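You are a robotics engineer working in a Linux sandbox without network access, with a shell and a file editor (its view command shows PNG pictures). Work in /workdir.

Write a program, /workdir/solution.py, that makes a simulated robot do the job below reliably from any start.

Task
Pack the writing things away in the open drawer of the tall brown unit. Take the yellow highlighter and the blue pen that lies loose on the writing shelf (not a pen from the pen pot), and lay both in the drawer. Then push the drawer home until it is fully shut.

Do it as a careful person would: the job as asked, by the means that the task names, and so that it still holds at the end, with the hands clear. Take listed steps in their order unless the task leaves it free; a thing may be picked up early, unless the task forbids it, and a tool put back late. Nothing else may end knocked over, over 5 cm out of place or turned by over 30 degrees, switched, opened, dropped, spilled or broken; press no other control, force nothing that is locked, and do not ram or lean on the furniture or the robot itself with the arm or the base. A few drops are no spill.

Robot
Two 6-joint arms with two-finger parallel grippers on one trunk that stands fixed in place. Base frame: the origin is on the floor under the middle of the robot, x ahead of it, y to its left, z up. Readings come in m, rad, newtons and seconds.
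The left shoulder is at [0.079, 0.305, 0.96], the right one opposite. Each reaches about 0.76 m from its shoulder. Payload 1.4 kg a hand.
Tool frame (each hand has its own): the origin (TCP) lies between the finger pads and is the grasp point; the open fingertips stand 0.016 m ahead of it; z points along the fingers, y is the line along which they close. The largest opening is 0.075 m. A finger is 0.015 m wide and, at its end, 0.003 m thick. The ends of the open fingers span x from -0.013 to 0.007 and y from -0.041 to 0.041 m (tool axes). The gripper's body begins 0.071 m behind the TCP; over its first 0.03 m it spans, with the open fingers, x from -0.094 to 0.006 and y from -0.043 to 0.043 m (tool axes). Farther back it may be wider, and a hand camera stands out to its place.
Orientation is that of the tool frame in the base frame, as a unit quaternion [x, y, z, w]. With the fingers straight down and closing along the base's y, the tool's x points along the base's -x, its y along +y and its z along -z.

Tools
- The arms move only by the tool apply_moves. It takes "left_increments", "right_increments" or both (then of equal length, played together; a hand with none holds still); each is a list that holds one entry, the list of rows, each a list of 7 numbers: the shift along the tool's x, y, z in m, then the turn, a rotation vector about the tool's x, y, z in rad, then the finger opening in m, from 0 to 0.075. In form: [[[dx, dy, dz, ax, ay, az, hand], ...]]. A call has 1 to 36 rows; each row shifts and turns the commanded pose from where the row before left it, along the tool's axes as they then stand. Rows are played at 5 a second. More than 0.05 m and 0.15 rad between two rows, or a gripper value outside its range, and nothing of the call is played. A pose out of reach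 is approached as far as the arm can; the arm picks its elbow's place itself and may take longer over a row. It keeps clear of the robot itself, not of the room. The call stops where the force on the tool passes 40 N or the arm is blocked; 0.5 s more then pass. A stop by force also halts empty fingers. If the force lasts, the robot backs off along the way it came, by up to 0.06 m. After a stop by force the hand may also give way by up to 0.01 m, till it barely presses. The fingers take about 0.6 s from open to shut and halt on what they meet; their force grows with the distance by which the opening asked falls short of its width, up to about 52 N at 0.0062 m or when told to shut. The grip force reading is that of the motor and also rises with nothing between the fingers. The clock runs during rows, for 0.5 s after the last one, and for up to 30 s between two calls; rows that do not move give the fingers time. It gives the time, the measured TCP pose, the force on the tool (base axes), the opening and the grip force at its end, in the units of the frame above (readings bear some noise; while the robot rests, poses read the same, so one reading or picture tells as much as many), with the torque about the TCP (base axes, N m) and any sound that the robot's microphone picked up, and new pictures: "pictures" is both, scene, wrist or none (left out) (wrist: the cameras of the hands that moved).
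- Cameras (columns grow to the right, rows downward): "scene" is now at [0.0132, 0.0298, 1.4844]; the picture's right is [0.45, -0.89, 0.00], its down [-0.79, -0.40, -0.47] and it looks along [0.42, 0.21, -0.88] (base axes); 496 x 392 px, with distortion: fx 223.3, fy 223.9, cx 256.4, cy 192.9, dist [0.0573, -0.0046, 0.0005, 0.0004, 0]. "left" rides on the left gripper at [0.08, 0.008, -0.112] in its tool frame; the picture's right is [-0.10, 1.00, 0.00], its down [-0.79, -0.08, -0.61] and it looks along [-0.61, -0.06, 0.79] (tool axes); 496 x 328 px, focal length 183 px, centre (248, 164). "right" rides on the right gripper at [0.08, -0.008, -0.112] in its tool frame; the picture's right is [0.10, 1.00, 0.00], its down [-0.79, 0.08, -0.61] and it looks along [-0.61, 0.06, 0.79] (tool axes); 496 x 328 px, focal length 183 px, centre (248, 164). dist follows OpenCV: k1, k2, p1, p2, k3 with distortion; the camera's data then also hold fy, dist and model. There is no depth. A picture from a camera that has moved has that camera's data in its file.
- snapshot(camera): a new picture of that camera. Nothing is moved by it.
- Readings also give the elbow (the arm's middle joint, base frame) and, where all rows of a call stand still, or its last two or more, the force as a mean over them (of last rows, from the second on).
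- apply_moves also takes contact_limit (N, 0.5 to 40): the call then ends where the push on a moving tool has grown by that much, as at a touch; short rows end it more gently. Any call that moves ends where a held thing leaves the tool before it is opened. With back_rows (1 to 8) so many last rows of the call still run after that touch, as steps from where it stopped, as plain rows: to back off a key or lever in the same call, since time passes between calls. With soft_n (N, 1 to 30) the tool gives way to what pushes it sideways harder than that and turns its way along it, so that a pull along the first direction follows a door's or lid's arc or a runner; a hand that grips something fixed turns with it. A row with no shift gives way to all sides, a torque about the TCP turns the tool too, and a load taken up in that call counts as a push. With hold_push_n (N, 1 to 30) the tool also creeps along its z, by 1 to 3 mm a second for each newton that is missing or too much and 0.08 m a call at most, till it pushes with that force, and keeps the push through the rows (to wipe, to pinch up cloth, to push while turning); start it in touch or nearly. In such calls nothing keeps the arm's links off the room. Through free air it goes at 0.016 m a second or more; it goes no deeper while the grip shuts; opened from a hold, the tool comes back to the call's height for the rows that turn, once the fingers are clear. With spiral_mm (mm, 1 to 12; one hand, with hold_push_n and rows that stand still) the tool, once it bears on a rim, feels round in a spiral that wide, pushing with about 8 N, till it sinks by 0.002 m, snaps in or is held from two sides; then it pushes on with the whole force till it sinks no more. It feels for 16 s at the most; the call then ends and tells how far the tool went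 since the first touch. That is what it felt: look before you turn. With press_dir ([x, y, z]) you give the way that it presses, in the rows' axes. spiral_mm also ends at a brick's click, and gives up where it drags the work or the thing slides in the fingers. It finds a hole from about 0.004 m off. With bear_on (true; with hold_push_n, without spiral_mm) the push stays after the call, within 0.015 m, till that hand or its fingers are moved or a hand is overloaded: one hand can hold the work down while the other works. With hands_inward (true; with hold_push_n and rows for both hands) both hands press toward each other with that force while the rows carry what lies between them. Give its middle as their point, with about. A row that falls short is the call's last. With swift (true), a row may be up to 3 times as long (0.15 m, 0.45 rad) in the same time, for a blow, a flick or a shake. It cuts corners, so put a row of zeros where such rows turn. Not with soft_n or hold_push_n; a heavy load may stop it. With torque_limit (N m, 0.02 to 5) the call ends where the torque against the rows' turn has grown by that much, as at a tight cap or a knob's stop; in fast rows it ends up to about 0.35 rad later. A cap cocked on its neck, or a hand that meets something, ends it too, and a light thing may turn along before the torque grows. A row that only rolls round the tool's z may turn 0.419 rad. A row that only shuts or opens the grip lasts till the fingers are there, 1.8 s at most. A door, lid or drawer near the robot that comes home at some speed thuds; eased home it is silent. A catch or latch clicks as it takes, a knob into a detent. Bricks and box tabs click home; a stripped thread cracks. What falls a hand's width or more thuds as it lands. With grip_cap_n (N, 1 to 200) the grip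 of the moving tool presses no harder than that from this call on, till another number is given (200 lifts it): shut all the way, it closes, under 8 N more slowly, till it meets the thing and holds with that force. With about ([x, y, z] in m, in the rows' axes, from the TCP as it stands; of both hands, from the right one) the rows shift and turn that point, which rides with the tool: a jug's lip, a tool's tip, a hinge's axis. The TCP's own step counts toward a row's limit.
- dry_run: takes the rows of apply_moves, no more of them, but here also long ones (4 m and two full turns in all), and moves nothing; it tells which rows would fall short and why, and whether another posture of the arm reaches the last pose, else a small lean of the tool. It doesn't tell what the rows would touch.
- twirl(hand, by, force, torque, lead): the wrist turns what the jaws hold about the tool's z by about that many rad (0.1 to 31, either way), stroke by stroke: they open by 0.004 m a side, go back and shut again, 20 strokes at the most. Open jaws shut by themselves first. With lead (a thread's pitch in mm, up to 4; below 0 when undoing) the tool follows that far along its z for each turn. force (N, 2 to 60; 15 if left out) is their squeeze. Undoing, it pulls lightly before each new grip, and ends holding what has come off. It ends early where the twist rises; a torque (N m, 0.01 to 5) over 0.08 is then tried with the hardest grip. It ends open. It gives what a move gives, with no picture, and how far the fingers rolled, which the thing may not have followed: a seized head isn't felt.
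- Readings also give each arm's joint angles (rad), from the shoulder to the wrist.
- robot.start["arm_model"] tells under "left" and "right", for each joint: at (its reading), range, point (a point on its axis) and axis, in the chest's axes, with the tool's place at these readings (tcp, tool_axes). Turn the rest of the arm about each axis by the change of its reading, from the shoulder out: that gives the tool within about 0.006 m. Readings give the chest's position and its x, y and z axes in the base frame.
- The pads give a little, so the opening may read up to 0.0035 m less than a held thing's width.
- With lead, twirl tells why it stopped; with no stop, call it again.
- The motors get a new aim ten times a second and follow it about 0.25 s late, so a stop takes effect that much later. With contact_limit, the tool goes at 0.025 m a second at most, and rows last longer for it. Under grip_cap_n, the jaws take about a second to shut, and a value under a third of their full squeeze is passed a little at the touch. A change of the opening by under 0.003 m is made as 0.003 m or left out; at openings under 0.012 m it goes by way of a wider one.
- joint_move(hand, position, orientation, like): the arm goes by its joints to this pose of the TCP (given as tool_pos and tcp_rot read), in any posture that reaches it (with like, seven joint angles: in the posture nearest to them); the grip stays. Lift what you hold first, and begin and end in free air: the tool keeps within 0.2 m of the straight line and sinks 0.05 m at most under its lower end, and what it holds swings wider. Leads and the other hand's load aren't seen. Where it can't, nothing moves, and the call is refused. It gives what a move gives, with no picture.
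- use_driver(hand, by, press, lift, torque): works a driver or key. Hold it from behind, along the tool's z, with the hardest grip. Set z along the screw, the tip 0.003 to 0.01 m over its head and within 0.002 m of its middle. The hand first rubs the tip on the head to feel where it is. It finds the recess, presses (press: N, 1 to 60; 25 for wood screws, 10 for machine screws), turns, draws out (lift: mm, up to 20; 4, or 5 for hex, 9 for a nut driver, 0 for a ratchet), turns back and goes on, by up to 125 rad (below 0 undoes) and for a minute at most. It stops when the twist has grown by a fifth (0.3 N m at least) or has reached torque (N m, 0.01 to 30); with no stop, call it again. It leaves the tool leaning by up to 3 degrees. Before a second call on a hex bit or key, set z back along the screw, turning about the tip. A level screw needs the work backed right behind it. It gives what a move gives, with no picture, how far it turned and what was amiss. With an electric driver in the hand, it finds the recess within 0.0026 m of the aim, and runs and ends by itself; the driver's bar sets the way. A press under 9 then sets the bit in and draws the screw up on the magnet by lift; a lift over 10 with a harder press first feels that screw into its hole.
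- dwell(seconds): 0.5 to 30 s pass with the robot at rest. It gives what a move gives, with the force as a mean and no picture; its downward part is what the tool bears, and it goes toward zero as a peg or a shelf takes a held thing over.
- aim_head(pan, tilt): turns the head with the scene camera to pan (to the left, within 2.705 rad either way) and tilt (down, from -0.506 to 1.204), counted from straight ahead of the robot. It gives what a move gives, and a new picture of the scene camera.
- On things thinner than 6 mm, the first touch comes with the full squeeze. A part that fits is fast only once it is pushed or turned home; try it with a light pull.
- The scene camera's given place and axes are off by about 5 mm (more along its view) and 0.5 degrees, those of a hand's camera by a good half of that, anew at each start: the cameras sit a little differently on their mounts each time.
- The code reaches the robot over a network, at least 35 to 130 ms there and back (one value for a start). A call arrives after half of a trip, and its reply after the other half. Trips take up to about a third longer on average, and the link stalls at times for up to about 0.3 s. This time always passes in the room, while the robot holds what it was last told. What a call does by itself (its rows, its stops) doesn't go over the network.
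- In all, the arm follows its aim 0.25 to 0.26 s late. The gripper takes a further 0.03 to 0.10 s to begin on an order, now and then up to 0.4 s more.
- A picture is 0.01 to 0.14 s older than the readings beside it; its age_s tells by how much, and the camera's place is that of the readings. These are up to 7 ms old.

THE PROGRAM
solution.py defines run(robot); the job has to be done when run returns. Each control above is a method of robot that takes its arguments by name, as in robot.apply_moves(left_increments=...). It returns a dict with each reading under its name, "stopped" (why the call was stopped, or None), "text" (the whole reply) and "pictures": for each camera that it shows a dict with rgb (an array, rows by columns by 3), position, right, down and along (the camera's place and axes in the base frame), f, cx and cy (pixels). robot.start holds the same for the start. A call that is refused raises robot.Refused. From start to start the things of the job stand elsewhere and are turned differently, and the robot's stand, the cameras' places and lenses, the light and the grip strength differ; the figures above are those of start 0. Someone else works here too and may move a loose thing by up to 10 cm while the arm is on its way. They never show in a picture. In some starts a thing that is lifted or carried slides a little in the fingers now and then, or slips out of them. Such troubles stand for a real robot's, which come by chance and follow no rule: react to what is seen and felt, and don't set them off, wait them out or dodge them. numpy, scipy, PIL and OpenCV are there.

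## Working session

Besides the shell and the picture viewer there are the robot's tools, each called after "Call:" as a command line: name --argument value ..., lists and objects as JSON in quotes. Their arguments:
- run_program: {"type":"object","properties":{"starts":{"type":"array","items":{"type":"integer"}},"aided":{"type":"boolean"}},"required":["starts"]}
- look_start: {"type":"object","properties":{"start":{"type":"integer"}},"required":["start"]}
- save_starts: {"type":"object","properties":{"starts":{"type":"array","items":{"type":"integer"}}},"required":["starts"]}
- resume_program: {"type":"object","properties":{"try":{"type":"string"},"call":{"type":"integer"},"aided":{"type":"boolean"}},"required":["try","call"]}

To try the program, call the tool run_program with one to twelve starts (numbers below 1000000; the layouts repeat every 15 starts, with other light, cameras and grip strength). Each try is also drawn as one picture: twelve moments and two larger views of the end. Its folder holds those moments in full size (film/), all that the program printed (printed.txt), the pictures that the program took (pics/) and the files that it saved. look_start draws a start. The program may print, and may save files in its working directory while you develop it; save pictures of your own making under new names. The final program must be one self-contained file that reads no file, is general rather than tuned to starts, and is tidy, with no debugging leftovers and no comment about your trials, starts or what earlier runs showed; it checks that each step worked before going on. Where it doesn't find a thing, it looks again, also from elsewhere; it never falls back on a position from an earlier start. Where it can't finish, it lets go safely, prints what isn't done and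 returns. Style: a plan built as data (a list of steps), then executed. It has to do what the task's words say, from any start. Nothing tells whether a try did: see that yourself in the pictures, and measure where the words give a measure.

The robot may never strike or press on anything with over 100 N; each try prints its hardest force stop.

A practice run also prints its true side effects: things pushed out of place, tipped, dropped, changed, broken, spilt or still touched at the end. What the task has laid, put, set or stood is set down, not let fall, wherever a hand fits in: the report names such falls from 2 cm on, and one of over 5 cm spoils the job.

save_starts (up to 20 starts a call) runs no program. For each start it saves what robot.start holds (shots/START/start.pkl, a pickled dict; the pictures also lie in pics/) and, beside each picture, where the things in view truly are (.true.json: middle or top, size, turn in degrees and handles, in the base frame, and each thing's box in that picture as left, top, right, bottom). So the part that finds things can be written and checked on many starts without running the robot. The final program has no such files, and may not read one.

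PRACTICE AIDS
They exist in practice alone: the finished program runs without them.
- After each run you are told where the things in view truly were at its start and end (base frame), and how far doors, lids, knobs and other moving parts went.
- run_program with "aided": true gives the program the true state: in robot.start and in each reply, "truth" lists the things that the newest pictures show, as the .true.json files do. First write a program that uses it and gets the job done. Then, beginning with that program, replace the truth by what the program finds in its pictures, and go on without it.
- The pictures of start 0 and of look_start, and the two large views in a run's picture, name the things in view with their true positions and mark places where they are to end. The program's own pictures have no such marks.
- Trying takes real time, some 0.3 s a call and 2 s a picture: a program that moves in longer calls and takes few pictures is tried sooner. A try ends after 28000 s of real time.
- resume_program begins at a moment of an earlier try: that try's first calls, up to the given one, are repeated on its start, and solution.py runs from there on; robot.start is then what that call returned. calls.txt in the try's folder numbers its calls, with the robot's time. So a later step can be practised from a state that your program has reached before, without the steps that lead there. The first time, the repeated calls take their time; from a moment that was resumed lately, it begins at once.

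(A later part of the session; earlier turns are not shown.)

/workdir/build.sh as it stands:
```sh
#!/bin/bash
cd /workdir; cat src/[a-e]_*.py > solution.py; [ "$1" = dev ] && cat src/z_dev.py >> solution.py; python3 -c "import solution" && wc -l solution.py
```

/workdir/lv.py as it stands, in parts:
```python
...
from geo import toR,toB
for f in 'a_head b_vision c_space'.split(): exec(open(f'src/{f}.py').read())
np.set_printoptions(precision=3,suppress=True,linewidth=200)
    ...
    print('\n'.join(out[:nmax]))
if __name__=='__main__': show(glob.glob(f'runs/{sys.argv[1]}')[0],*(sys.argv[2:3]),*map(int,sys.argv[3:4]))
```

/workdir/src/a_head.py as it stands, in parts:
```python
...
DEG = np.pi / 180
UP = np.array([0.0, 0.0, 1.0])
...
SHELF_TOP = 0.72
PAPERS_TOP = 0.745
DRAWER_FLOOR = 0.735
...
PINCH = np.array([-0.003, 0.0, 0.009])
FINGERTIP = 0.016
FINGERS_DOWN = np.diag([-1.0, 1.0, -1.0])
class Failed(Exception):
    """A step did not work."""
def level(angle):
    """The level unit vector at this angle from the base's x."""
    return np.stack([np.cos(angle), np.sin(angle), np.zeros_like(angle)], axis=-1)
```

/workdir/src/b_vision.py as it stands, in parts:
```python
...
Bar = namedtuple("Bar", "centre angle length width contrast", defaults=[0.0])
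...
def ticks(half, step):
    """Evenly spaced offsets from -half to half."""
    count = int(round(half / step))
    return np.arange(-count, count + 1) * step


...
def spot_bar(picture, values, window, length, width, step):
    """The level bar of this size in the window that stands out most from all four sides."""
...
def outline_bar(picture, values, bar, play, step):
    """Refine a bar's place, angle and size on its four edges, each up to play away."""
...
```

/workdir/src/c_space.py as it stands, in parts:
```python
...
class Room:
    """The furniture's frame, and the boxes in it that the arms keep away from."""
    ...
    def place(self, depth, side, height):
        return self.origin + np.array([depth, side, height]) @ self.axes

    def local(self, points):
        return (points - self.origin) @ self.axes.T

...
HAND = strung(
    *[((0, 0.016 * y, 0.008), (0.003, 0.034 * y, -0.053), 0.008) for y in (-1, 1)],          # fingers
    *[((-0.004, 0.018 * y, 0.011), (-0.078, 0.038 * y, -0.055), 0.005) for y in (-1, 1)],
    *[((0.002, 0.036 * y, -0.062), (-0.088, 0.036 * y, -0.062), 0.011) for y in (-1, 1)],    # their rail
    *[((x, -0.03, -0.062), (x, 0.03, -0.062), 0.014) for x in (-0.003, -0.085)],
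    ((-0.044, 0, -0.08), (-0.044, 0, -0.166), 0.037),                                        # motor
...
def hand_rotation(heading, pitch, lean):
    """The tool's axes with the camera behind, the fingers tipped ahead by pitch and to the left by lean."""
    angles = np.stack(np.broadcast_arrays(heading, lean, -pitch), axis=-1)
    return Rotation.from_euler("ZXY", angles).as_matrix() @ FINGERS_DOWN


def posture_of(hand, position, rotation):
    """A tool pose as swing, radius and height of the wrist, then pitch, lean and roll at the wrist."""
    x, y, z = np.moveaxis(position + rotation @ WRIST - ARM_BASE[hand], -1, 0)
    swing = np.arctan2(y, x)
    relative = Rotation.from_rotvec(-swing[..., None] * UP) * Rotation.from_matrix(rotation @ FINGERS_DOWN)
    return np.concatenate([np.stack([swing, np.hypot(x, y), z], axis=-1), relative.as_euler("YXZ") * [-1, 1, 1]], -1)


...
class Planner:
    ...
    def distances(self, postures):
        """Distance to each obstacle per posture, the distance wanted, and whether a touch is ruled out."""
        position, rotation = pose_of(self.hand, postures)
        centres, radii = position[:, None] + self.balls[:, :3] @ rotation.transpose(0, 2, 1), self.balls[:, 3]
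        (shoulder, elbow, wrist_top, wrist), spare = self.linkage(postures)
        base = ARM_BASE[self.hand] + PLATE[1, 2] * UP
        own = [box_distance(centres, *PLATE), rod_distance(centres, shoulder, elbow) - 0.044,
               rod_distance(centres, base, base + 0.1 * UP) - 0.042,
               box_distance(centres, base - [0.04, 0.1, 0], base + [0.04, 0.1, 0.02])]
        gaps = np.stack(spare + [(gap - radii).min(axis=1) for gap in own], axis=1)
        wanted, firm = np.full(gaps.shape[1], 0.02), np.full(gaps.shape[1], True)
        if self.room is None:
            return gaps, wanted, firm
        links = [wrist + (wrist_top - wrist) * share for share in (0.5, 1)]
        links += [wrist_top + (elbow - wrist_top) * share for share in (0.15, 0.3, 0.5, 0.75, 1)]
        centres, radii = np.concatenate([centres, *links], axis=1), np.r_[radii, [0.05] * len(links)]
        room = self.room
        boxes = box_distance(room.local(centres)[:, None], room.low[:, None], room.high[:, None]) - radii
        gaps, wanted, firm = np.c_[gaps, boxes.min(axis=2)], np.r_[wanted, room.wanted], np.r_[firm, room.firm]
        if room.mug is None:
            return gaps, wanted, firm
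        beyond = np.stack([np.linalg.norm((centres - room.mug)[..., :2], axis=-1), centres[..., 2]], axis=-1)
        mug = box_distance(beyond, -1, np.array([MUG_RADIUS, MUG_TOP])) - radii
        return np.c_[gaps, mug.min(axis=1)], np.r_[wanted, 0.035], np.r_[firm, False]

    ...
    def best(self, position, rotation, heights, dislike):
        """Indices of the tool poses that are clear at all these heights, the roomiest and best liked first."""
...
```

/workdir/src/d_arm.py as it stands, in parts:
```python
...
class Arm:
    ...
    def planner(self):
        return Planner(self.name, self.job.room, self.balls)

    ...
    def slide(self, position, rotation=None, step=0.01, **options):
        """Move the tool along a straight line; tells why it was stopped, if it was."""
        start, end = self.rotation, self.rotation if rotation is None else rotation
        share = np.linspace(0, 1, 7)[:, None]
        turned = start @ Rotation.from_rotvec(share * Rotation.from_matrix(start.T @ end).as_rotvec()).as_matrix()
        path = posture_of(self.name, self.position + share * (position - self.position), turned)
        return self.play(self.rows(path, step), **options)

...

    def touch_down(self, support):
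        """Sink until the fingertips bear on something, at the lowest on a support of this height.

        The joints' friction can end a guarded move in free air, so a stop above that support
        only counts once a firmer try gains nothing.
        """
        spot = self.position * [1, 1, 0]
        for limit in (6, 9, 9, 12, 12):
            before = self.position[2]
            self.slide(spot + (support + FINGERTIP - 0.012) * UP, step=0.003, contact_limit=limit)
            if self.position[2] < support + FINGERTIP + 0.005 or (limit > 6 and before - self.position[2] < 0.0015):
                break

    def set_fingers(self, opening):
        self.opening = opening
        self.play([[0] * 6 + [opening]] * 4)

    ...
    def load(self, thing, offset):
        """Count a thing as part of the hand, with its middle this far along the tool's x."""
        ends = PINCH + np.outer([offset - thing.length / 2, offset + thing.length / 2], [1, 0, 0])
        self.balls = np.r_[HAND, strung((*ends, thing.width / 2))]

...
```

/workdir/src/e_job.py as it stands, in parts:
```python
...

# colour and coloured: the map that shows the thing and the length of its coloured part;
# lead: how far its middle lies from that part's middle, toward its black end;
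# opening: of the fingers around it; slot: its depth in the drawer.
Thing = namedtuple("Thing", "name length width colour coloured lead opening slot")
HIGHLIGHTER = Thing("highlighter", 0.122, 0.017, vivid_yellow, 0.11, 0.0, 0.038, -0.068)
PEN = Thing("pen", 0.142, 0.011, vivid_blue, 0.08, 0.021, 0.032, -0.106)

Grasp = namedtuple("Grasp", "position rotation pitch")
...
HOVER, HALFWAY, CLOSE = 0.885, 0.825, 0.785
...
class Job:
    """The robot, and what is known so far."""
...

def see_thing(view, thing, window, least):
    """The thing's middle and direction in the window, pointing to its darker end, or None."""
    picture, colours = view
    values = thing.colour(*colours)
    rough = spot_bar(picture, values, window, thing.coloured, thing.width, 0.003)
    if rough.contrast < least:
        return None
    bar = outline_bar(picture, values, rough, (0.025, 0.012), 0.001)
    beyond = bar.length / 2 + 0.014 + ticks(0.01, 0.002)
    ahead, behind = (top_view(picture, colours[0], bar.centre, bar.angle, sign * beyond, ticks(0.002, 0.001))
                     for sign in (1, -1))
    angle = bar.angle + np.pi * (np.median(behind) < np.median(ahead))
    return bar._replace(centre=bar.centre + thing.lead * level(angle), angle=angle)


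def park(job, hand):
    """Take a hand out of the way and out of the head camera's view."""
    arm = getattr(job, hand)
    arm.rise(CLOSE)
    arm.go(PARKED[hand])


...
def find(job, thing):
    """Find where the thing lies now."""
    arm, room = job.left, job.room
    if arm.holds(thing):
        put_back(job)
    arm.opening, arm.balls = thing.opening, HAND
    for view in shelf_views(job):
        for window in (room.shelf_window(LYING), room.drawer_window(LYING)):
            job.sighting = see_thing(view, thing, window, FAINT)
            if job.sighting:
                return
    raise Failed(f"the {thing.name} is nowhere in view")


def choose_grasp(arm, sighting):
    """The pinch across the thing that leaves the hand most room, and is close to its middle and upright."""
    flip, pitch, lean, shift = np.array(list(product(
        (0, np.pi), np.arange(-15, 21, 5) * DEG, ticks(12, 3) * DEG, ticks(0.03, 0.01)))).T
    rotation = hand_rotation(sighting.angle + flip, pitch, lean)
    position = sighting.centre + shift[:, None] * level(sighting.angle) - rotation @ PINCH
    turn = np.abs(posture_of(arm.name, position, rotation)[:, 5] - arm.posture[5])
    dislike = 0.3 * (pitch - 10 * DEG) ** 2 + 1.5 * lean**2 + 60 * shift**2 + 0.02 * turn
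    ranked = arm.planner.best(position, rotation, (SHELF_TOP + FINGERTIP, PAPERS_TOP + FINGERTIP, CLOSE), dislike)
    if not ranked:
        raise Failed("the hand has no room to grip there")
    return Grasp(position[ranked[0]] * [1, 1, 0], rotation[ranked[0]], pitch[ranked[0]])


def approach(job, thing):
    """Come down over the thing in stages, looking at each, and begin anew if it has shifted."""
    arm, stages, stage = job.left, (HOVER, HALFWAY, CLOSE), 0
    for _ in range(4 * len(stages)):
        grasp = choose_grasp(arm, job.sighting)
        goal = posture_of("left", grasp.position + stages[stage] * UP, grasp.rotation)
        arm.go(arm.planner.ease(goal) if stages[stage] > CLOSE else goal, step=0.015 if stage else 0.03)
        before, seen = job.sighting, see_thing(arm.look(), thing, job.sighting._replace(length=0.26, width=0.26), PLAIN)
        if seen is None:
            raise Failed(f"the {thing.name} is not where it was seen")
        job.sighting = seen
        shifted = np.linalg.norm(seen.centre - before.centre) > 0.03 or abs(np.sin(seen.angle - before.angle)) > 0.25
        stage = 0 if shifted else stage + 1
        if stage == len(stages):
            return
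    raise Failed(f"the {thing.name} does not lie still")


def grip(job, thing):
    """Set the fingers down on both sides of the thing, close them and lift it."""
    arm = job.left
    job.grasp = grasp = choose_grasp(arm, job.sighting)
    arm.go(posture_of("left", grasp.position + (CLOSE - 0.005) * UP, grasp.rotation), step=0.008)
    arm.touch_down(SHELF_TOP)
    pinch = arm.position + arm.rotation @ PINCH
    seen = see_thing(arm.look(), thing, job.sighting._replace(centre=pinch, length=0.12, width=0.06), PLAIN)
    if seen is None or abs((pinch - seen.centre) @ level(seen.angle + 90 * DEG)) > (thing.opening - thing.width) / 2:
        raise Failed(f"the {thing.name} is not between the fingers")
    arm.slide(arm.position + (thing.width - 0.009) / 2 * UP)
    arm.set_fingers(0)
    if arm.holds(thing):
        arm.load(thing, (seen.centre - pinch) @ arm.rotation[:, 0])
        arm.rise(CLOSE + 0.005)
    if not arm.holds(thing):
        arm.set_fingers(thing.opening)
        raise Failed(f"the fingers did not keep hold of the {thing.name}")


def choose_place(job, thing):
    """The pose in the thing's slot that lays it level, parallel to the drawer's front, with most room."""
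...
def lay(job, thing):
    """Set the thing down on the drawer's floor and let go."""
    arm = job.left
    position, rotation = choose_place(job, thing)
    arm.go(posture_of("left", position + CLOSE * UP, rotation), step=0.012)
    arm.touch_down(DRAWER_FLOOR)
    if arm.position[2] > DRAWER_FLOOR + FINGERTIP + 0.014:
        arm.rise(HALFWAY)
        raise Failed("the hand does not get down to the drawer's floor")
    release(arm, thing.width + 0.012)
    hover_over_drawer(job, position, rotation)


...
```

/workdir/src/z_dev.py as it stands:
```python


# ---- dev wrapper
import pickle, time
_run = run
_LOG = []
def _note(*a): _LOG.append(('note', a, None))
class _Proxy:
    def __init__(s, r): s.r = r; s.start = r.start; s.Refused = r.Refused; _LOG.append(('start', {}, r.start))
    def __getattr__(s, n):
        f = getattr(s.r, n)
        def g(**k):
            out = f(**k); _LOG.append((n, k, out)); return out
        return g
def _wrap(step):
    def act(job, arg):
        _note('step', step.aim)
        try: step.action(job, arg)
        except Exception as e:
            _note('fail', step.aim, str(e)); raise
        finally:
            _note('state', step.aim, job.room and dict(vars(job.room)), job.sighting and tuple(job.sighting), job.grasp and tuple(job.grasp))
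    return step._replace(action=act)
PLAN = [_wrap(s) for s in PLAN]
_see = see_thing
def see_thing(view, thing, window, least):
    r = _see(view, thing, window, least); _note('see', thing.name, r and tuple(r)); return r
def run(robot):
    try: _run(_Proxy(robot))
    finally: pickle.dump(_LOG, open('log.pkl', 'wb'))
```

```bash
cd /workdir && python3 - <<'E'
import re
p='src/e_job.py'; s=open(p).read()
s=s.replace('''# colour and coloured: the map that shows the thing and the length of its coloured part;
# lead: how far its middle lies from that part's middle, toward its black end;
# opening: of the fingers around it; slot: its depth in the drawer.
Thing = namedtuple("Thing", "name length width colour coloured lead opening slot")
HIGHLIGHTER = Thing("highlighter", 0.122, 0.017, vivid_yellow, 0.11, 0.0, 0.038, -0.068)
PEN = Thing("pen", 0.142, 0.011, vivid_blue, 0.08, 0.021, 0.032, -0.106)
''','''# colour: the map that shows the thing's barrel; length and width: of that barrel;
# overhang: how far its tip may stand out; opening: of the fingers around it; slot: its depth in the drawer.
Thing = namedtuple("Thing", "name colour length width overhang opening slot")
HIGHLIGHTER = Thing("highlighter", vivid_yellow, 0.11, 0.017, 0.006, 0.038, -0.068)
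PEN = Thing("pen", vivid_blue, 0.08, 0.011, 0.052, 0.032, -0.106)
''')
a=s.index('def see_thing'); b=s.index('def park')
s=s[:a]+'''def see_thing(view, thing, window, least):
    """The thing's barrel in the window, or None if its contrast is under the least."""
    picture, colours = view
    values = thing.colour(*colours)
    rough = spot_bar(picture, values, window, thing.length, thing.width, 0.003)
    return outline_bar(picture, values, rough, (0.025, 0.012), 0.001) if rough.contrast >= least else None


'''+s[b:]
a=s.index('def choose_grasp'); b=s.index('def approach')
s=s[:a]+'''def choose_grasp(job):
    """The pinch across the barrel that leaves the hand most room, and is near its middle and upright."""
    sighting = job.sighting
    flip, pitch, lean, shift = np.array(list(product(
        (0, np.pi), np.arange(0, 21, 5) * DEG, ticks(12, 3) * DEG, ticks(0.03, 0.01)))).T
    rotation = hand_rotation(sighting.angle + flip, pitch, lean)
    position = sighting.centre + shift[:, None] * level(sighting.angle) - rotation @ PINCH
    planned = job.grasp.rotation if job.grasp else hand_rotation(job.room.angle - 90 * DEG, 10 * DEG, 0)
    change = Rotation.from_matrix(planned.T @ rotation).magnitude()
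    dislike = (pitch - 10 * DEG) ** 2 + 1.5 * lean**2 + 100 * shift**2 + 0.06 * change
    ranked = job.left.planner.best(position, rotation, (SHELF_TOP + FINGERTIP, PAPERS_TOP + FINGERTIP, CLOSE), dislike)
    if not ranked:
        raise Failed("the hand has no room to grip there")
    job.grasp = Grasp(position[ranked[0]] * [1, 1, 0], rotation[ranked[0]], pitch[ranked[0]])
    return job.grasp


'''+s[b:]
s=s.replace('grasp = choose_grasp(arm, job.sighting)\n        goal','grasp = choose_grasp(job)\n        goal')
s=s.replace('job.grasp = grasp = choose_grasp(arm, job.sighting)','grasp = choose_grasp(job)')
s=s.replace("arm.opening, arm.balls = thing.opening, HAND","arm.opening, arm.balls, job.grasp = thing.opening, HAND, None")
s=s.replace("arm.touch_down(DRAWER_FLOOR)","arm.touch_down(DRAWER_FLOOR, (18, 20, 25))")
s=s.replace("arm.touch_down(SHELF_TOP)\n    pinch","arm.touch_down(SHELF_TOP, (7, 14, 14, 20))\n    pinch")
s=s.replace("arm.touch_down(SHELF_TOP)\n    release","arm.touch_down(SHELF_TOP, (10, 18, 20))\n    release")
open(p,'w').write(s)
p='src/d_arm.py'; s=open(p).read()
a=s.index('    def touch_down'); b=s.index('    def set_fingers')
s=s[:a]+'''    def touch_down(self, support, limits):
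        """Sink until the fingertips bear on something, at the lowest on a support of this height.

        The joints' friction can end a guarded move in free air, so a stop above that support
        only counts once a try with the next force limit gains nothing.
        """
        spot, reached = self.position * [1, 1, 0], np.inf
        for limit in limits:
            self.slide(spot + (support + FINGERTIP - 0.008) * UP, step=0.003, contact_limit=limit)
            gain, reached = reached - self.position[2], self.position[2]
            if reached < support + FINGERTIP + 0.007 or gain < 0.0015:
                break

'''+s[b:]
s=s.replace('''        ends = PINCH + np.outer([offset - thing.length / 2, offset + thing.length / 2], [1, 0, 0])
''','''        half = thing.length / 2 + thing.overhang
        ends = PINCH + np.outer([offset - half, offset + half], [1, 0, 0])
''')
open(p,'w').write(s)
p='src/c_space.py'; s=open(p).read()
s=s.replace("np.r_[wanted, 0.035]","np.r_[wanted, 0.025]")
open(p,'w').write(s)
E
./build.sh dev
cat > tg.py <<'E'
import time,numpy as np,sys,types
for f in 'a_head b_vision c_space d_arm e_job'.split(): exec(open(f'src/{f}.py').read())
np.set_printoptions(precision=3,suppress=True,linewidth=190)
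ST={0:(0.278,-0.328),7:(0.228,-0.328),5:(0.278,-0.378),9:(0.278,-0.378),8:(0.178,-0.328),4:(0.177,-0.378),12:(0.328,-0.378),13:(0.328,-0.279)}
PENS=[(0.04,0.525,-34),(0.04,0.564,147),(0.036,0.505,137),(0.025,0.566,-46),(0.035,0.509,-37),(0.026,0.511,-38),(0.024,0.473,-39),(0.045,0.573,-47),(0.034,0.581,141),(0.033,0.535,-45),(0.038,0.569,135),(0.038,0.416,138),(0.046,0.523,-37),(0.029,0.523,-48),(0.035,0.552,116)]
def mkjob(s):
    u,v=ST.get(s,(0.228,-0.378))
    j=Job(types.SimpleNamespace(start={})); j.room=Room(level(45*DEG)*(u+0.224)+level(135*DEG)*v,45*DEG,0.186); j.room.mug=j.room.place(0.149,0.517,0.72); return j
NAMES='reach roll pitch plate upper col foot unit handles wall cupb front dl dr tray glass pot mug'.split()
def rep(j,pos,rot,z):
    g=j.left.planner.distances(posture_of('left',pos[None]+z*UP,rot[None]))[0][0]; e=Rotation.from_matrix(rot@FINGERS_DOWN).as_euler('ZXY')/DEG
    return f'{j.room.local(pos)[:2]} h{e[0]:.0f} l{e[1]:.0f} p{-e[2]:.0f} '+' '.join(f'{n}:{x*1000:.0f}' for n,x in zip(NAMES,g) if x<0.022)
if __name__=='__main__':
  for s in range(15):
    for th,(d,b,y) in ((PEN,PENS[s]),(HIGHLIGHTER,(0.138,0.368,45))):
        if th is HIGHLIGHTER and s not in (0,1,4,8,12,13): continue
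        j=mkjob(s); j.sighting=Bar(j.room.place(d,b,0.738)-(0.021*(th is PEN))*level(y*DEG),y*DEG,0,0)
        try:
            g=choose_grasp(j); o=rep(j,g.position,g.rotation,0.737 if th is PEN else 0.761)
            j.left.load(th,0); p,r=choose_place(j,th); print(s,th.name[:3],o,'|',rep(j,p,r,0.752))
        except Failed as e: print(s,th.name,e)
E
python3 tg.py
```

```text
833 solution.py
0 pen [0.034 0.55 ] h-34 l9 p10 mug:18 | [-0.106  0.065] h-45 l-2 p10 
0 hig [0.133 0.368] h45 l0 p10  | [-0.07   0.065] h-45 l14 p10 
1 pen [0.042 0.548] h-33 l12 p15 plate:18 mug:15 | [-0.106  0.055] h-45 l-2 p15 
1 hig [0.133 0.368] h45 l0 p10  | [-0.07   0.065] h-45 l14 p10 
2 pen [0.036 0.489] h-43 l3 p10 mug:17 | [-0.106  0.065] h-45 l0 p10 
3 pen [0.026 0.592] h-46 l-3 p10 plate:16 mug:20 | [-0.106  0.065] h-45 l0 p10 
4 pen [0.035 0.514] h-37 l-3 p5 plate:14 mug:9 | [-0.106  0.064] h-45 l0 p5 
4 hig [0.133 0.368] h45 l0 p10  | [-0.07   0.065] h-45 l14 p10 
5 pen [0.023 0.536] h-38 l0 p10 mug:22 | [-0.106  0.065] h-45 l-2 p10 
6 pen [0.021 0.498] h-39 l0 p10  | [-0.106  0.065] h-45 l0 p10 
7 pen [0.044 0.588] h-47 l9 p5 roll:17 plate:19 mug:17 | [-0.106  0.064] h-45 l0 p5 
8 pen [0.036 0.576] h141 l9 p10 plate:14 tray:14 mug:19 | [-0.106  0.065] h-45 l0 p10 
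8 hig [0.133 0.368] h45 l0 p10  | [-0.07   0.065] h-45 l14 p10 
9 pen [0.033 0.561] h-45 l3 p10 mug:19 | [-0.106  0.065] h-45 l-2 p10 
10 pen [0.037 0.553] h-45 l6 p10 plate:18 mug:18 | [-0.106  0.065] h-45 l0 p10 
11 pen [0.039 0.4  ] h-42 l0 p10  | [-0.106  0.065] h-45 l0 p10 
12 pen [0.041 0.548] h-37 l12 p10 mug:18 | [-0.106  0.065] h-45 l-2 p12 reach:19
12 hig [0.133 0.368] h45 l0 p10  | [-0.07   0.065] h-45 l14 p10 
13 pen [0.03  0.548] h-48 l0 p10 roll:17 mug:19 | [-0.106  0.065] h-45 l-2 p10 
13 hig [0.133 0.368] h45 l0 p10  | [-0.07   0.065] h-45 l14 p10 
14 pen [0.03  0.536] h-64 l0 p10 mug:19 | [-0.106  0.065] h-45 l0 p10 
```

Call:
run_program --starts '[19,23,27,16,22,29]' --aided true

```text
start 19: the program ran to its end; ended at 179 s after 91 calls; force stops 0; side effects: none; picture: runs/012_start19/film.png
truly, at the start (base frame, m): pen middle [0.216, 0.401, 0.725], turned -37.0 degrees; desk unit drawer1 top [0.567, 0.032, 0.733], turned -45.0 degrees; highlighter middle [0.389, 0.375, 0.751], turned 45.0 degrees; desk unit bottom drawer middle [0.527, -0.008, 0.756], slid to 0.2 (shut 0.0, open 0.3); envelope middle [0.404, 0.01, 0.735], turned -47.0 degrees; stoneware mug middle [0.304, 0.479, 0.787], turned -30.0 degrees; envelope middle [0.448, 0.405, 0.741], turned 136.0 degrees; envelope middle [0.448, 0.407, 0.742], turned 142.0 degrees; booklet middle [0.446, 0.408, 0.737], turned 136.0 degrees; booklet middle [0.439, 0.409, 0.729], turned 132.0 degrees; envelope middle [0.445, 0.398, 0.725], turned 139.0 degrees; envelope middle [0.448, 0.407, 0.732], turned 142.0 degrees; envelope middle [0.503, 0.107, 0.733], turned -44.0 degrees; booklet middle [0.442, 0.413, 0.722], turned 135.0 degrees; envelope middle [0.537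, -0.127, 0.734], turned -44.0 degrees; envelope middle [0.54, -0.124, 0.733], turned -47.0 degrees
truly, at the end (base frame, m): pen middle [0.567, 0.172, 0.74], turned 133.0 degrees; highlighter middle [0.598, 0.201, 0.741], turned -47.0 degrees; desk unit bottom drawer middle [0.669, 0.134, 0.756], slid to 0.0 (shut 0.0, open 0.3); faceted glass middle [0.226, 0.587, 0.782], turned 45.0 degrees; stoneware mug middle [0.304, 0.479, 0.787], turned -30.0 degrees; booklet middle [0.132, 0.726, 0.786], turned -38.0 degrees; booklet middle [0.133, 0.728, 0.782], turned -38.0 degrees; letter middle [0.135, 0.742, 0.789], its own corners [[-0.026, 0.658, 0.789], [0.161, 0.562, 0.789], [0.295, 0.827, 0.786], [0.109, 0.922, 0.785]], 100% lying open; pen middle [0.308, 0.662, 0.795], turned -17.0 degrees; pencil middle [0.344, 0.623, 0.809], turned 106.0 degrees; booklet middle [0.124, 0.744, 0.774], turned -45.0 degrees; booklet middle [0.124, 0.738, 0.763], turned -44.0 degrees; marker pen middle [0.322, 0.644, 0.791], turned 152.0 degrees; booklet middle [0.126, 0.739, 0.745], turned -44.0 degrees; pencil middle [0.327, 0.685, 0.809], turned -75.0 degrees; magazine middle [0.12, 0.738, 0.736], turned -44.0 degrees
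truly, parts that move: desk unit bottom drawer slides from 0 (shut) to 300 (open) mm: 200 at the start, -0 to 200.1 on the way, 0 at the end; desk unit second drawer slides from 0 (shut) to 300 (open) mm: 0 at the start, 0 to 0 on the way, 0 at the end; desk unit top drawer slides from 0 (shut) to 300 (open) mm: 0 at the start, 0 to 0 on the way, 0 at the end
Done: the highlighter and the pen lie in the drawer, and it is shut.

start 23: the program ran to its end; ended at 128 s after 75 calls; force stops 0; side effects: none; picture: runs/012_start23/film.png
truly, at the start (base frame, m): pen middle [0.13, 0.487, 0.725], turned 141.0 degrees; desk unit drawer1 top [0.532, 0.068, 0.733], turned -45.0 degrees; highlighter middle [0.354, 0.41, 0.751], turned 45.0 degrees; desk unit bottom drawer middle [0.492, 0.028, 0.756], slid to 0.2 (shut 0.0, open 0.3); faceted glass middle [0.191, 0.622, 0.782], turned 45.0 degrees; booklet middle [0.097, 0.761, 0.786], turned -38.0 degrees; booklet middle [0.098, 0.763, 0.782], turned -38.0 degrees; letter middle [0.099, 0.778, 0.789], its own corners [[-0.062, 0.693, 0.789], [0.125, 0.598, 0.789], [0.26, 0.862, 0.786], [0.073, 0.958, 0.785]], 100% lying open; envelope middle [0.369, 0.045, 0.735], turned -47.0 degrees; booklet middle [0.089, 0.78, 0.774], turned -45.0 degrees; booklet middle [0.089, 0.773, 0.763], turned -44.0 degrees; pen middle [0.273, 0.697, 0.795], turned -17.0 degrees; magazine middle [0.089, 0.775, 0.754], turned -47.0 degrees; booklet middle [0.091, 0.774, 0.745], turned -44.0 degrees; pencil middle [0.292, 0.72, 0.809], turned -75.0 degrees; marker pen middle [0.287, 0.679, 0.791], turned 152.0 degrees
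truly, at the end (base frame, m): pen middle [0.415, 0.012, 0.741], turned -49.0 degrees; desk unit drawer1 top [0.531, 0.067, 0.733], turned -45.0 degrees; highlighter middle [0.424, 0.077, 0.741], turned -47.0 degrees; desk unit bottom drawer middle [0.491, 0.027, 0.756], slid to 0.2008 (shut 0.0, open 0.3); faceted glass middle [0.191, 0.622, 0.782], turned 45.0 degrees; stoneware mug middle [0.269, 0.515, 0.787], turned -30.0 degrees; pencil middle [0.308, 0.659, 0.809], turned 106.0 degrees; pen middle [0.273, 0.697, 0.795], turned -17.0 degrees; booklet middle [0.097, 0.761, 0.786], turned -38.0 degrees; marker pen middle [0.287, 0.679, 0.791], turned 152.0 degrees; booklet middle [0.098, 0.763, 0.782], turned -38.0 degrees; letter middle [0.099, 0.778, 0.789], its own corners [[-0.062, 0.693, 0.789], [0.125, 0.598, 0.789], [0.26, 0.862, 0.786], [0.073, 0.958, 0.785]], 100% lying open; pencil middle [0.292, 0.72, 0.809], turned -75.0 degrees; booklet middle [0.089, 0.773, 0.763], turned -44.0 degrees; pen middle [0.328, 0.683, 0.795], turned 164.0 degrees; magazine middle [0.089, 0.775, 0.754], turned -47.0 degrees
truly, parts that move: desk unit bottom drawer slides from 0 (shut) to 300 (open) mm: 200 at the start, 200 to 200.8 on the way, 200.8 at the end; desk unit second drawer slides from 0 (shut) to 300 (open) mm: 0 at the start, 0 to 0 on the way, 0 at the end; desk unit top drawer slides from 0 (shut) to 300 (open) mm: 0 at the start, 0 to 0 on the way, 0 at the end
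Could not push the drawer home: the hand has no room in front of the drawer.
Could not push the drawer home: the hand has no room in front of the drawer.
Could not push the drawer home: the hand has no room in front of the drawer.
Could not push the drawer home: the hand has no room in front of the drawer.
Not done: push the drawer home; take the right hand away; see that the drawer is shut.

start 27: the program ran to its end; ended at 222 s after 128 calls; force stops 0; side effects: highlighter on the floor; picture: runs/012_start27/film.png
truly, at the start (base frame, m): pen middle [0.32, 0.526, 0.725], turned -37.0 degrees; desk unit drawer1 top [0.673, 0.138, 0.733], turned -45.0 degrees; highlighter middle [0.495, 0.481, 0.751], turned 45.0 degrees; desk unit bottom drawer middle [0.633, 0.099, 0.756], slid to 0.2 (shut 0.0, open 0.3); envelope middle [0.51, 0.116, 0.735], turned -47.0 degrees; stoneware mug middle [0.411, 0.586, 0.787], turned -30.0 degrees; envelope middle [0.554, 0.511, 0.741], turned 136.0 degrees; envelope middle [0.554, 0.513, 0.742], turned 142.0 degrees; booklet middle [0.552, 0.514, 0.737], turned 136.0 degrees; booklet middle [0.545, 0.515, 0.729], turned 132.0 degrees; envelope middle [0.551, 0.504, 0.725], turned 139.0 degrees; envelope middle [0.609, 0.213, 0.733], turned -44.0 degrees; envelope middle [0.554, 0.513, 0.732], turned 142.0 degrees; booklet middle [0.548, 0.519, 0.722], turned 135.0 degrees; envelope middle [0.644, -0.021, 0.734], turned -44.0 degrees; crumpled wrapper middle [0.678, 0.158, 1.151], turned -45.0 degrees
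truly, at the end (base frame, m): pen middle [0.32, 0.526, 0.725], turned -37.0 degrees; desk unit drawer1 top [0.673, 0.138, 0.733], turned -45.0 degrees; highlighter middle [0.345, 0.313, 0.008], turned -139.0 degrees; desk unit bottom drawer middle [0.633, 0.099, 0.756], slid to 0.2 (shut 0.0, open 0.3); faceted glass middle [0.332, 0.693, 0.782], turned 45.0 degrees; stoneware mug middle [0.411, 0.586, 0.787], turned -30.0 degrees; booklet middle [0.239, 0.832, 0.786], turned -38.0 degrees; booklet middle [0.239, 0.834, 0.782], turned -38.0 degrees; letter middle [0.241, 0.848, 0.789], its own corners [[0.08, 0.764, 0.789], [0.267, 0.669, 0.789], [0.401, 0.933, 0.786], [0.215, 1.028, 0.785]], 100% lying open; booklet middle [0.23, 0.85, 0.727], turned -47.0 degrees; pen middle [0.414, 0.768, 0.795], turned -17.0 degrees; pencil middle [0.45, 0.729, 0.809], turned 106.0 degrees; marker pen middle [0.428, 0.75, 0.791], turned 152.0 degrees; letter tray middle [0.234, 0.848, 0.747], turned -45.0 degrees
truly, parts that move: desk unit bottom drawer slides from 0 (shut) to 300 (open) mm: 200 at the start, 200 to 200 on the way, 200 at the end; desk unit second drawer slides from 0 (shut) to 300 (open) mm: 0 at the start, 0 to 0 on the way, 0 at the end; desk unit top drawer slides from 0 (shut) to 300 (open) mm: 0 at the start, 0 to 0 on the way, 0 at the end
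Could not carry the highlighter to the drawer: the left arm did not arrive (stopped in row 6 (left hand): the held thing left the tool; the commanded pose is now the measured one).
Could not find the highlighter: the highlighter is nowhere in view.
Could not find the highlighter: the highlighter is nowhere in view.
Could not find the highlighter: the highlighter is nowhere in view.
Could not find the highlighter: the highlighter is nowhere in view.
Not done: find the highlighter; bring the hand over the highlighter; pick up the highlighter; carry the highlighter to the drawer; lay the highlighter in the drawer; see the highlighter in the drawer; find the pen; bring the hand over the pen; pick up the pen; carry the pen to the drawer; lay the pen in the drawer; see the pen in the drawer; see both things in the drawer; take the left hand away; push the drawer home; take the right hand away; see that the drawer is shut.

start 16: the program ran to its end; ended at 167 s after 83 calls; force stops 0; side effects: none; picture: runs/012_start16/film.png
truly, at the start (base frame, m): pen middle [0.216, 0.479, 0.725], turned 147.0 degrees; desk unit drawer1 top [0.602, 0.068, 0.733], turned -45.0 degrees; highlighter middle [0.424, 0.41, 0.751], turned 45.0 degrees; desk unit bottom drawer middle [0.563, 0.028, 0.756], slid to 0.2 (shut 0.0, open 0.3); envelope middle [0.439, 0.045, 0.735], turned -47.0 degrees; envelope middle [0.538, 0.142, 0.733], turned -44.0 degrees; envelope middle [0.573, -0.092, 0.734], turned -44.0 degrees; envelope middle [0.575, -0.089, 0.733], turned -47.0 degrees; crumpled wrapper middle [0.607, 0.087, 1.151], turned -45.0 degrees; stoneware mug middle [0.34, 0.515, 0.787], turned -30.0 degrees; envelope middle [0.483, 0.44, 0.741], turned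 136.0 degrees; envelope middle [0.483, 0.443, 0.742], turned 142.0 degrees; booklet middle [0.481, 0.443, 0.737], turned 136.0 degrees; envelope middle [0.48, 0.433, 0.725], turned 139.0 degrees; booklet middle [0.474, 0.444, 0.729], turned 132.0 degrees; envelope middle [0.483, 0.442, 0.732], turned 142.0 degrees
truly, at the end (base frame, m): pen middle [0.65, 0.187, 0.741], turned -43.0 degrees; highlighter middle [0.627, 0.228, 0.741], turned -43.0 degrees; desk unit bottom drawer middle [0.704, 0.169, 0.756], slid to 0.0 (shut 0.0, open 0.3); faceted glass middle [0.262, 0.622, 0.782], turned 45.0 degrees; stoneware mug middle [0.34, 0.515, 0.787], turned -30.0 degrees; booklet middle [0.168, 0.761, 0.786], turned -38.0 degrees; booklet middle [0.169, 0.763, 0.782], turned -38.0 degrees; letter middle [0.17, 0.778, 0.789], its own corners [[0.009, 0.693, 0.789], [0.196, 0.598, 0.789], [0.331, 0.862, 0.786], [0.144, 0.958, 0.785]], 100% lying open; booklet middle [0.159, 0.773, 0.763], turned -44.0 degrees; pencil middle [0.379, 0.659, 0.809], turned 106.0 degrees; pen middle [0.344, 0.697, 0.795], turned -17.0 degrees; marker pen middle [0.357, 0.679, 0.791], turned 152.0 degrees; booklet middle [0.161, 0.774, 0.745], turned -44.0 degrees; magazine middle [0.155, 0.774, 0.736], turned -44.0 degrees; pencil middle [0.362, 0.72, 0.809], turned -75.0 degrees; booklet middle [0.159, 0.779, 0.727], turned -47.0 degrees
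truly, parts that move: desk unit bottom drawer slides from 0 (shut) to 300 (open) mm: 200 at the start, -0 to 200.6 on the way, 0 at the end; desk unit top drawer slides from 0 (shut) to 300 (open) mm: 0 at the start, 0 to 0 on the way, 0 at the end; desk unit second drawer slides from 0 (shut) to 300 (open) mm: 0 at the start, 0 to 0 on the way, 0 at the end
Done: the highlighter and the pen lie in the drawer, and it is shut.

start 22: the program ran to its end; ended at 155 s after 81 calls; force stops 0; side effects: none; picture: runs/012_start22/film.png
truly, at the start (base frame, m): pen middle [0.178, 0.525, 0.725], turned -47.0 degrees; desk unit drawer1 top [0.567, 0.103, 0.733], turned -45.0 degrees; highlighter middle [0.389, 0.445, 0.751], turned 45.0 degrees; desk unit bottom drawer middle [0.527, 0.063, 0.756], slid to 0.2 (shut 0.0, open 0.3); faceted glass middle [0.226, 0.658, 0.782], turned 45.0 degrees; pencil middle [0.344, 0.694, 0.809], turned 106.0 degrees; pen middle [0.308, 0.733, 0.795], turned -17.0 degrees; envelope middle [0.404, 0.08, 0.735], turned -47.0 degrees; stoneware mug middle [0.304, 0.55, 0.787], turned -30.0 degrees; marker pen middle [0.322, 0.715, 0.791], turned 152.0 degrees; pencil middle [0.327, 0.756, 0.809], turned -75.0 degrees; booklet middle [0.132, 0.796, 0.786], turned -38.0 degrees; booklet middle [0.133, 0.798, 0.782], turned -38.0 degrees; letter middle [0.135, 0.813, 0.789], its own corners [[-0.026, 0.729, 0.789], [0.161, 0.633, 0.789], [0.295, 0.898, 0.786], [0.109, 0.993, 0.785]], 100% lying open; pen middle [0.363, 0.718, 0.795], turned 164.0 degrees; pen middle [0.356, 0.744, 0.795], turned -134.0 degrees
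truly, at the end (base frame, m): pen middle [0.618, 0.192, 0.741], turned -45.0 degrees; highlighter middle [0.642, 0.268, 0.742], turned -43.0 degrees; desk unit bottom drawer middle [0.669, 0.205, 0.756], slid to -0.0 (shut 0.0, open 0.3); faceted glass middle [0.226, 0.658, 0.782], turned 45.0 degrees; stoneware mug middle [0.304, 0.55, 0.787], turned -30.0 degrees; booklet middle [0.132, 0.796, 0.786], turned -38.0 degrees; booklet middle [0.133, 0.798, 0.782], turned -38.0 degrees; letter middle [0.135, 0.813, 0.789], its own corners [[-0.026, 0.729, 0.789], [0.161, 0.633, 0.789], [0.295, 0.898, 0.786], [0.109, 0.993, 0.785]], 100% lying open; pencil middle [0.344, 0.694, 0.809], turned 106.0 degrees; pen middle [0.308, 0.733, 0.795], turned -17.0 degrees; marker pen middle [0.322, 0.715, 0.791], turned 152.0 degrees; booklet middle [0.124, 0.815, 0.774], turned -45.0 degrees; booklet middle [0.124, 0.809, 0.763], turned -44.0 degrees; booklet middle [0.126, 0.809, 0.745], turned -44.0 degrees; pencil middle [0.327, 0.756, 0.809], turned -75.0 degrees; magazine middle [0.12, 0.809, 0.736], turned -44.0 degrees
truly, parts that move: desk unit bottom drawer slides from 0 (shut) to 300 (open) mm: 200 at the start, -0 to 200.6 on the way, -0 at the end; desk unit second drawer slides from 0 (shut) to 300 (open) mm: 0 at the start, 0 to 0 on the way, 0 at the end; desk unit top drawer slides from 0 (shut) to 300 (open) mm: 0 at the start, 0 to 0 on the way, 0 at the end
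Done: the highlighter and the pen lie in the drawer, and it is shut.

start 29: the program ran to its end; ended at 162 s after 81 calls; force stops 0; side effects: none; picture: runs/012_start29/film.png
truly, at the start (base frame, m): pen middle [0.221, 0.467, 0.725], turned 116.0 degrees; desk unit drawer1 top [0.602, 0.068, 0.733], turned -45.0 degrees; highlighter middle [0.424, 0.41, 0.751], turned 45.0 degrees; desk unit bottom drawer middle [0.563, 0.028, 0.756], slid to 0.2 (shut 0.0, open 0.3); envelope middle [0.439, 0.045, 0.735], turned -47.0 degrees; stoneware mug middle [0.34, 0.515, 0.787], turned -30.0 degrees; envelope middle [0.538, 0.142, 0.733], turned -44.0 degrees; envelope middle [0.573, -0.092, 0.734], turned -44.0 degrees; envelope middle [0.575, -0.089, 0.733], turned -47.0 degrees; envelope middle [0.483, 0.44, 0.741], turned 136.0 degrees; envelope middle [0.483, 0.443, 0.742], turned 142.0 degrees; booklet middle [0.481, 0.443, 0.737], turned 136.0 degrees; booklet middle [0.474, 0.444, 0.729], turned 132.0 degrees; envelope middle [0.48, 0.433, 0.725], turned 139.0 degrees; envelope middle [0.483, 0.442, 0.732], turned 142.0 degrees; crumpled wrapper middle [0.607, 0.087, 1.151], turned -45.0 degrees
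truly, at the end (base frame, m): pen middle [0.611, 0.18, 0.74], turned 139.0 degrees; highlighter middle [0.639, 0.227, 0.741], turned -46.0 degrees; desk unit bottom drawer middle [0.704, 0.169, 0.756], slid to 0.0 (shut 0.0, open 0.3); faceted glass middle [0.262, 0.622, 0.782], turned 45.0 degrees; stoneware mug middle [0.34, 0.515, 0.787], turned -30.0 degrees; booklet middle [0.168, 0.761, 0.786], turned -38.0 degrees; booklet middle [0.169, 0.763, 0.782], turned -38.0 degrees; letter middle [0.17, 0.778, 0.789], its own corners [[0.009, 0.693, 0.789], [0.196, 0.598, 0.789], [0.331, 0.862, 0.786], [0.144, 0.958, 0.785]], 100% lying open; booklet middle [0.159, 0.773, 0.763], turned -44.0 degrees; magazine middle [0.155, 0.774, 0.736], turned -44.0 degrees; pen middle [0.344, 0.697, 0.795], turned -17.0 degrees; pencil middle [0.379, 0.659, 0.809], turned 106.0 degrees; marker pen middle [0.357, 0.679, 0.791], turned 152.0 degrees; booklet middle [0.159, 0.779, 0.727], turned -47.0 degrees; letter tray middle [0.163, 0.778, 0.747], turned -45.0 degrees; pencil middle [0.362, 0.72, 0.809], turned -75.0 degrees
truly, parts that move: desk unit bottom drawer slides from 0 (shut) to 300 (open) mm: 200 at the start, -0 to 200.6 on the way, 0 at the end; desk unit top drawer slides from 0 (shut) to 300 (open) mm: 0 at the start, 0 to 0 on the way, 0 at the end; desk unit second drawer slides from 0 (shut) to 300 (open) mm: 0 at the start, 0 to 0 on the way, 0 at the end
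Done: the highlighter and the pen lie in the drawer, and it is shut.
```

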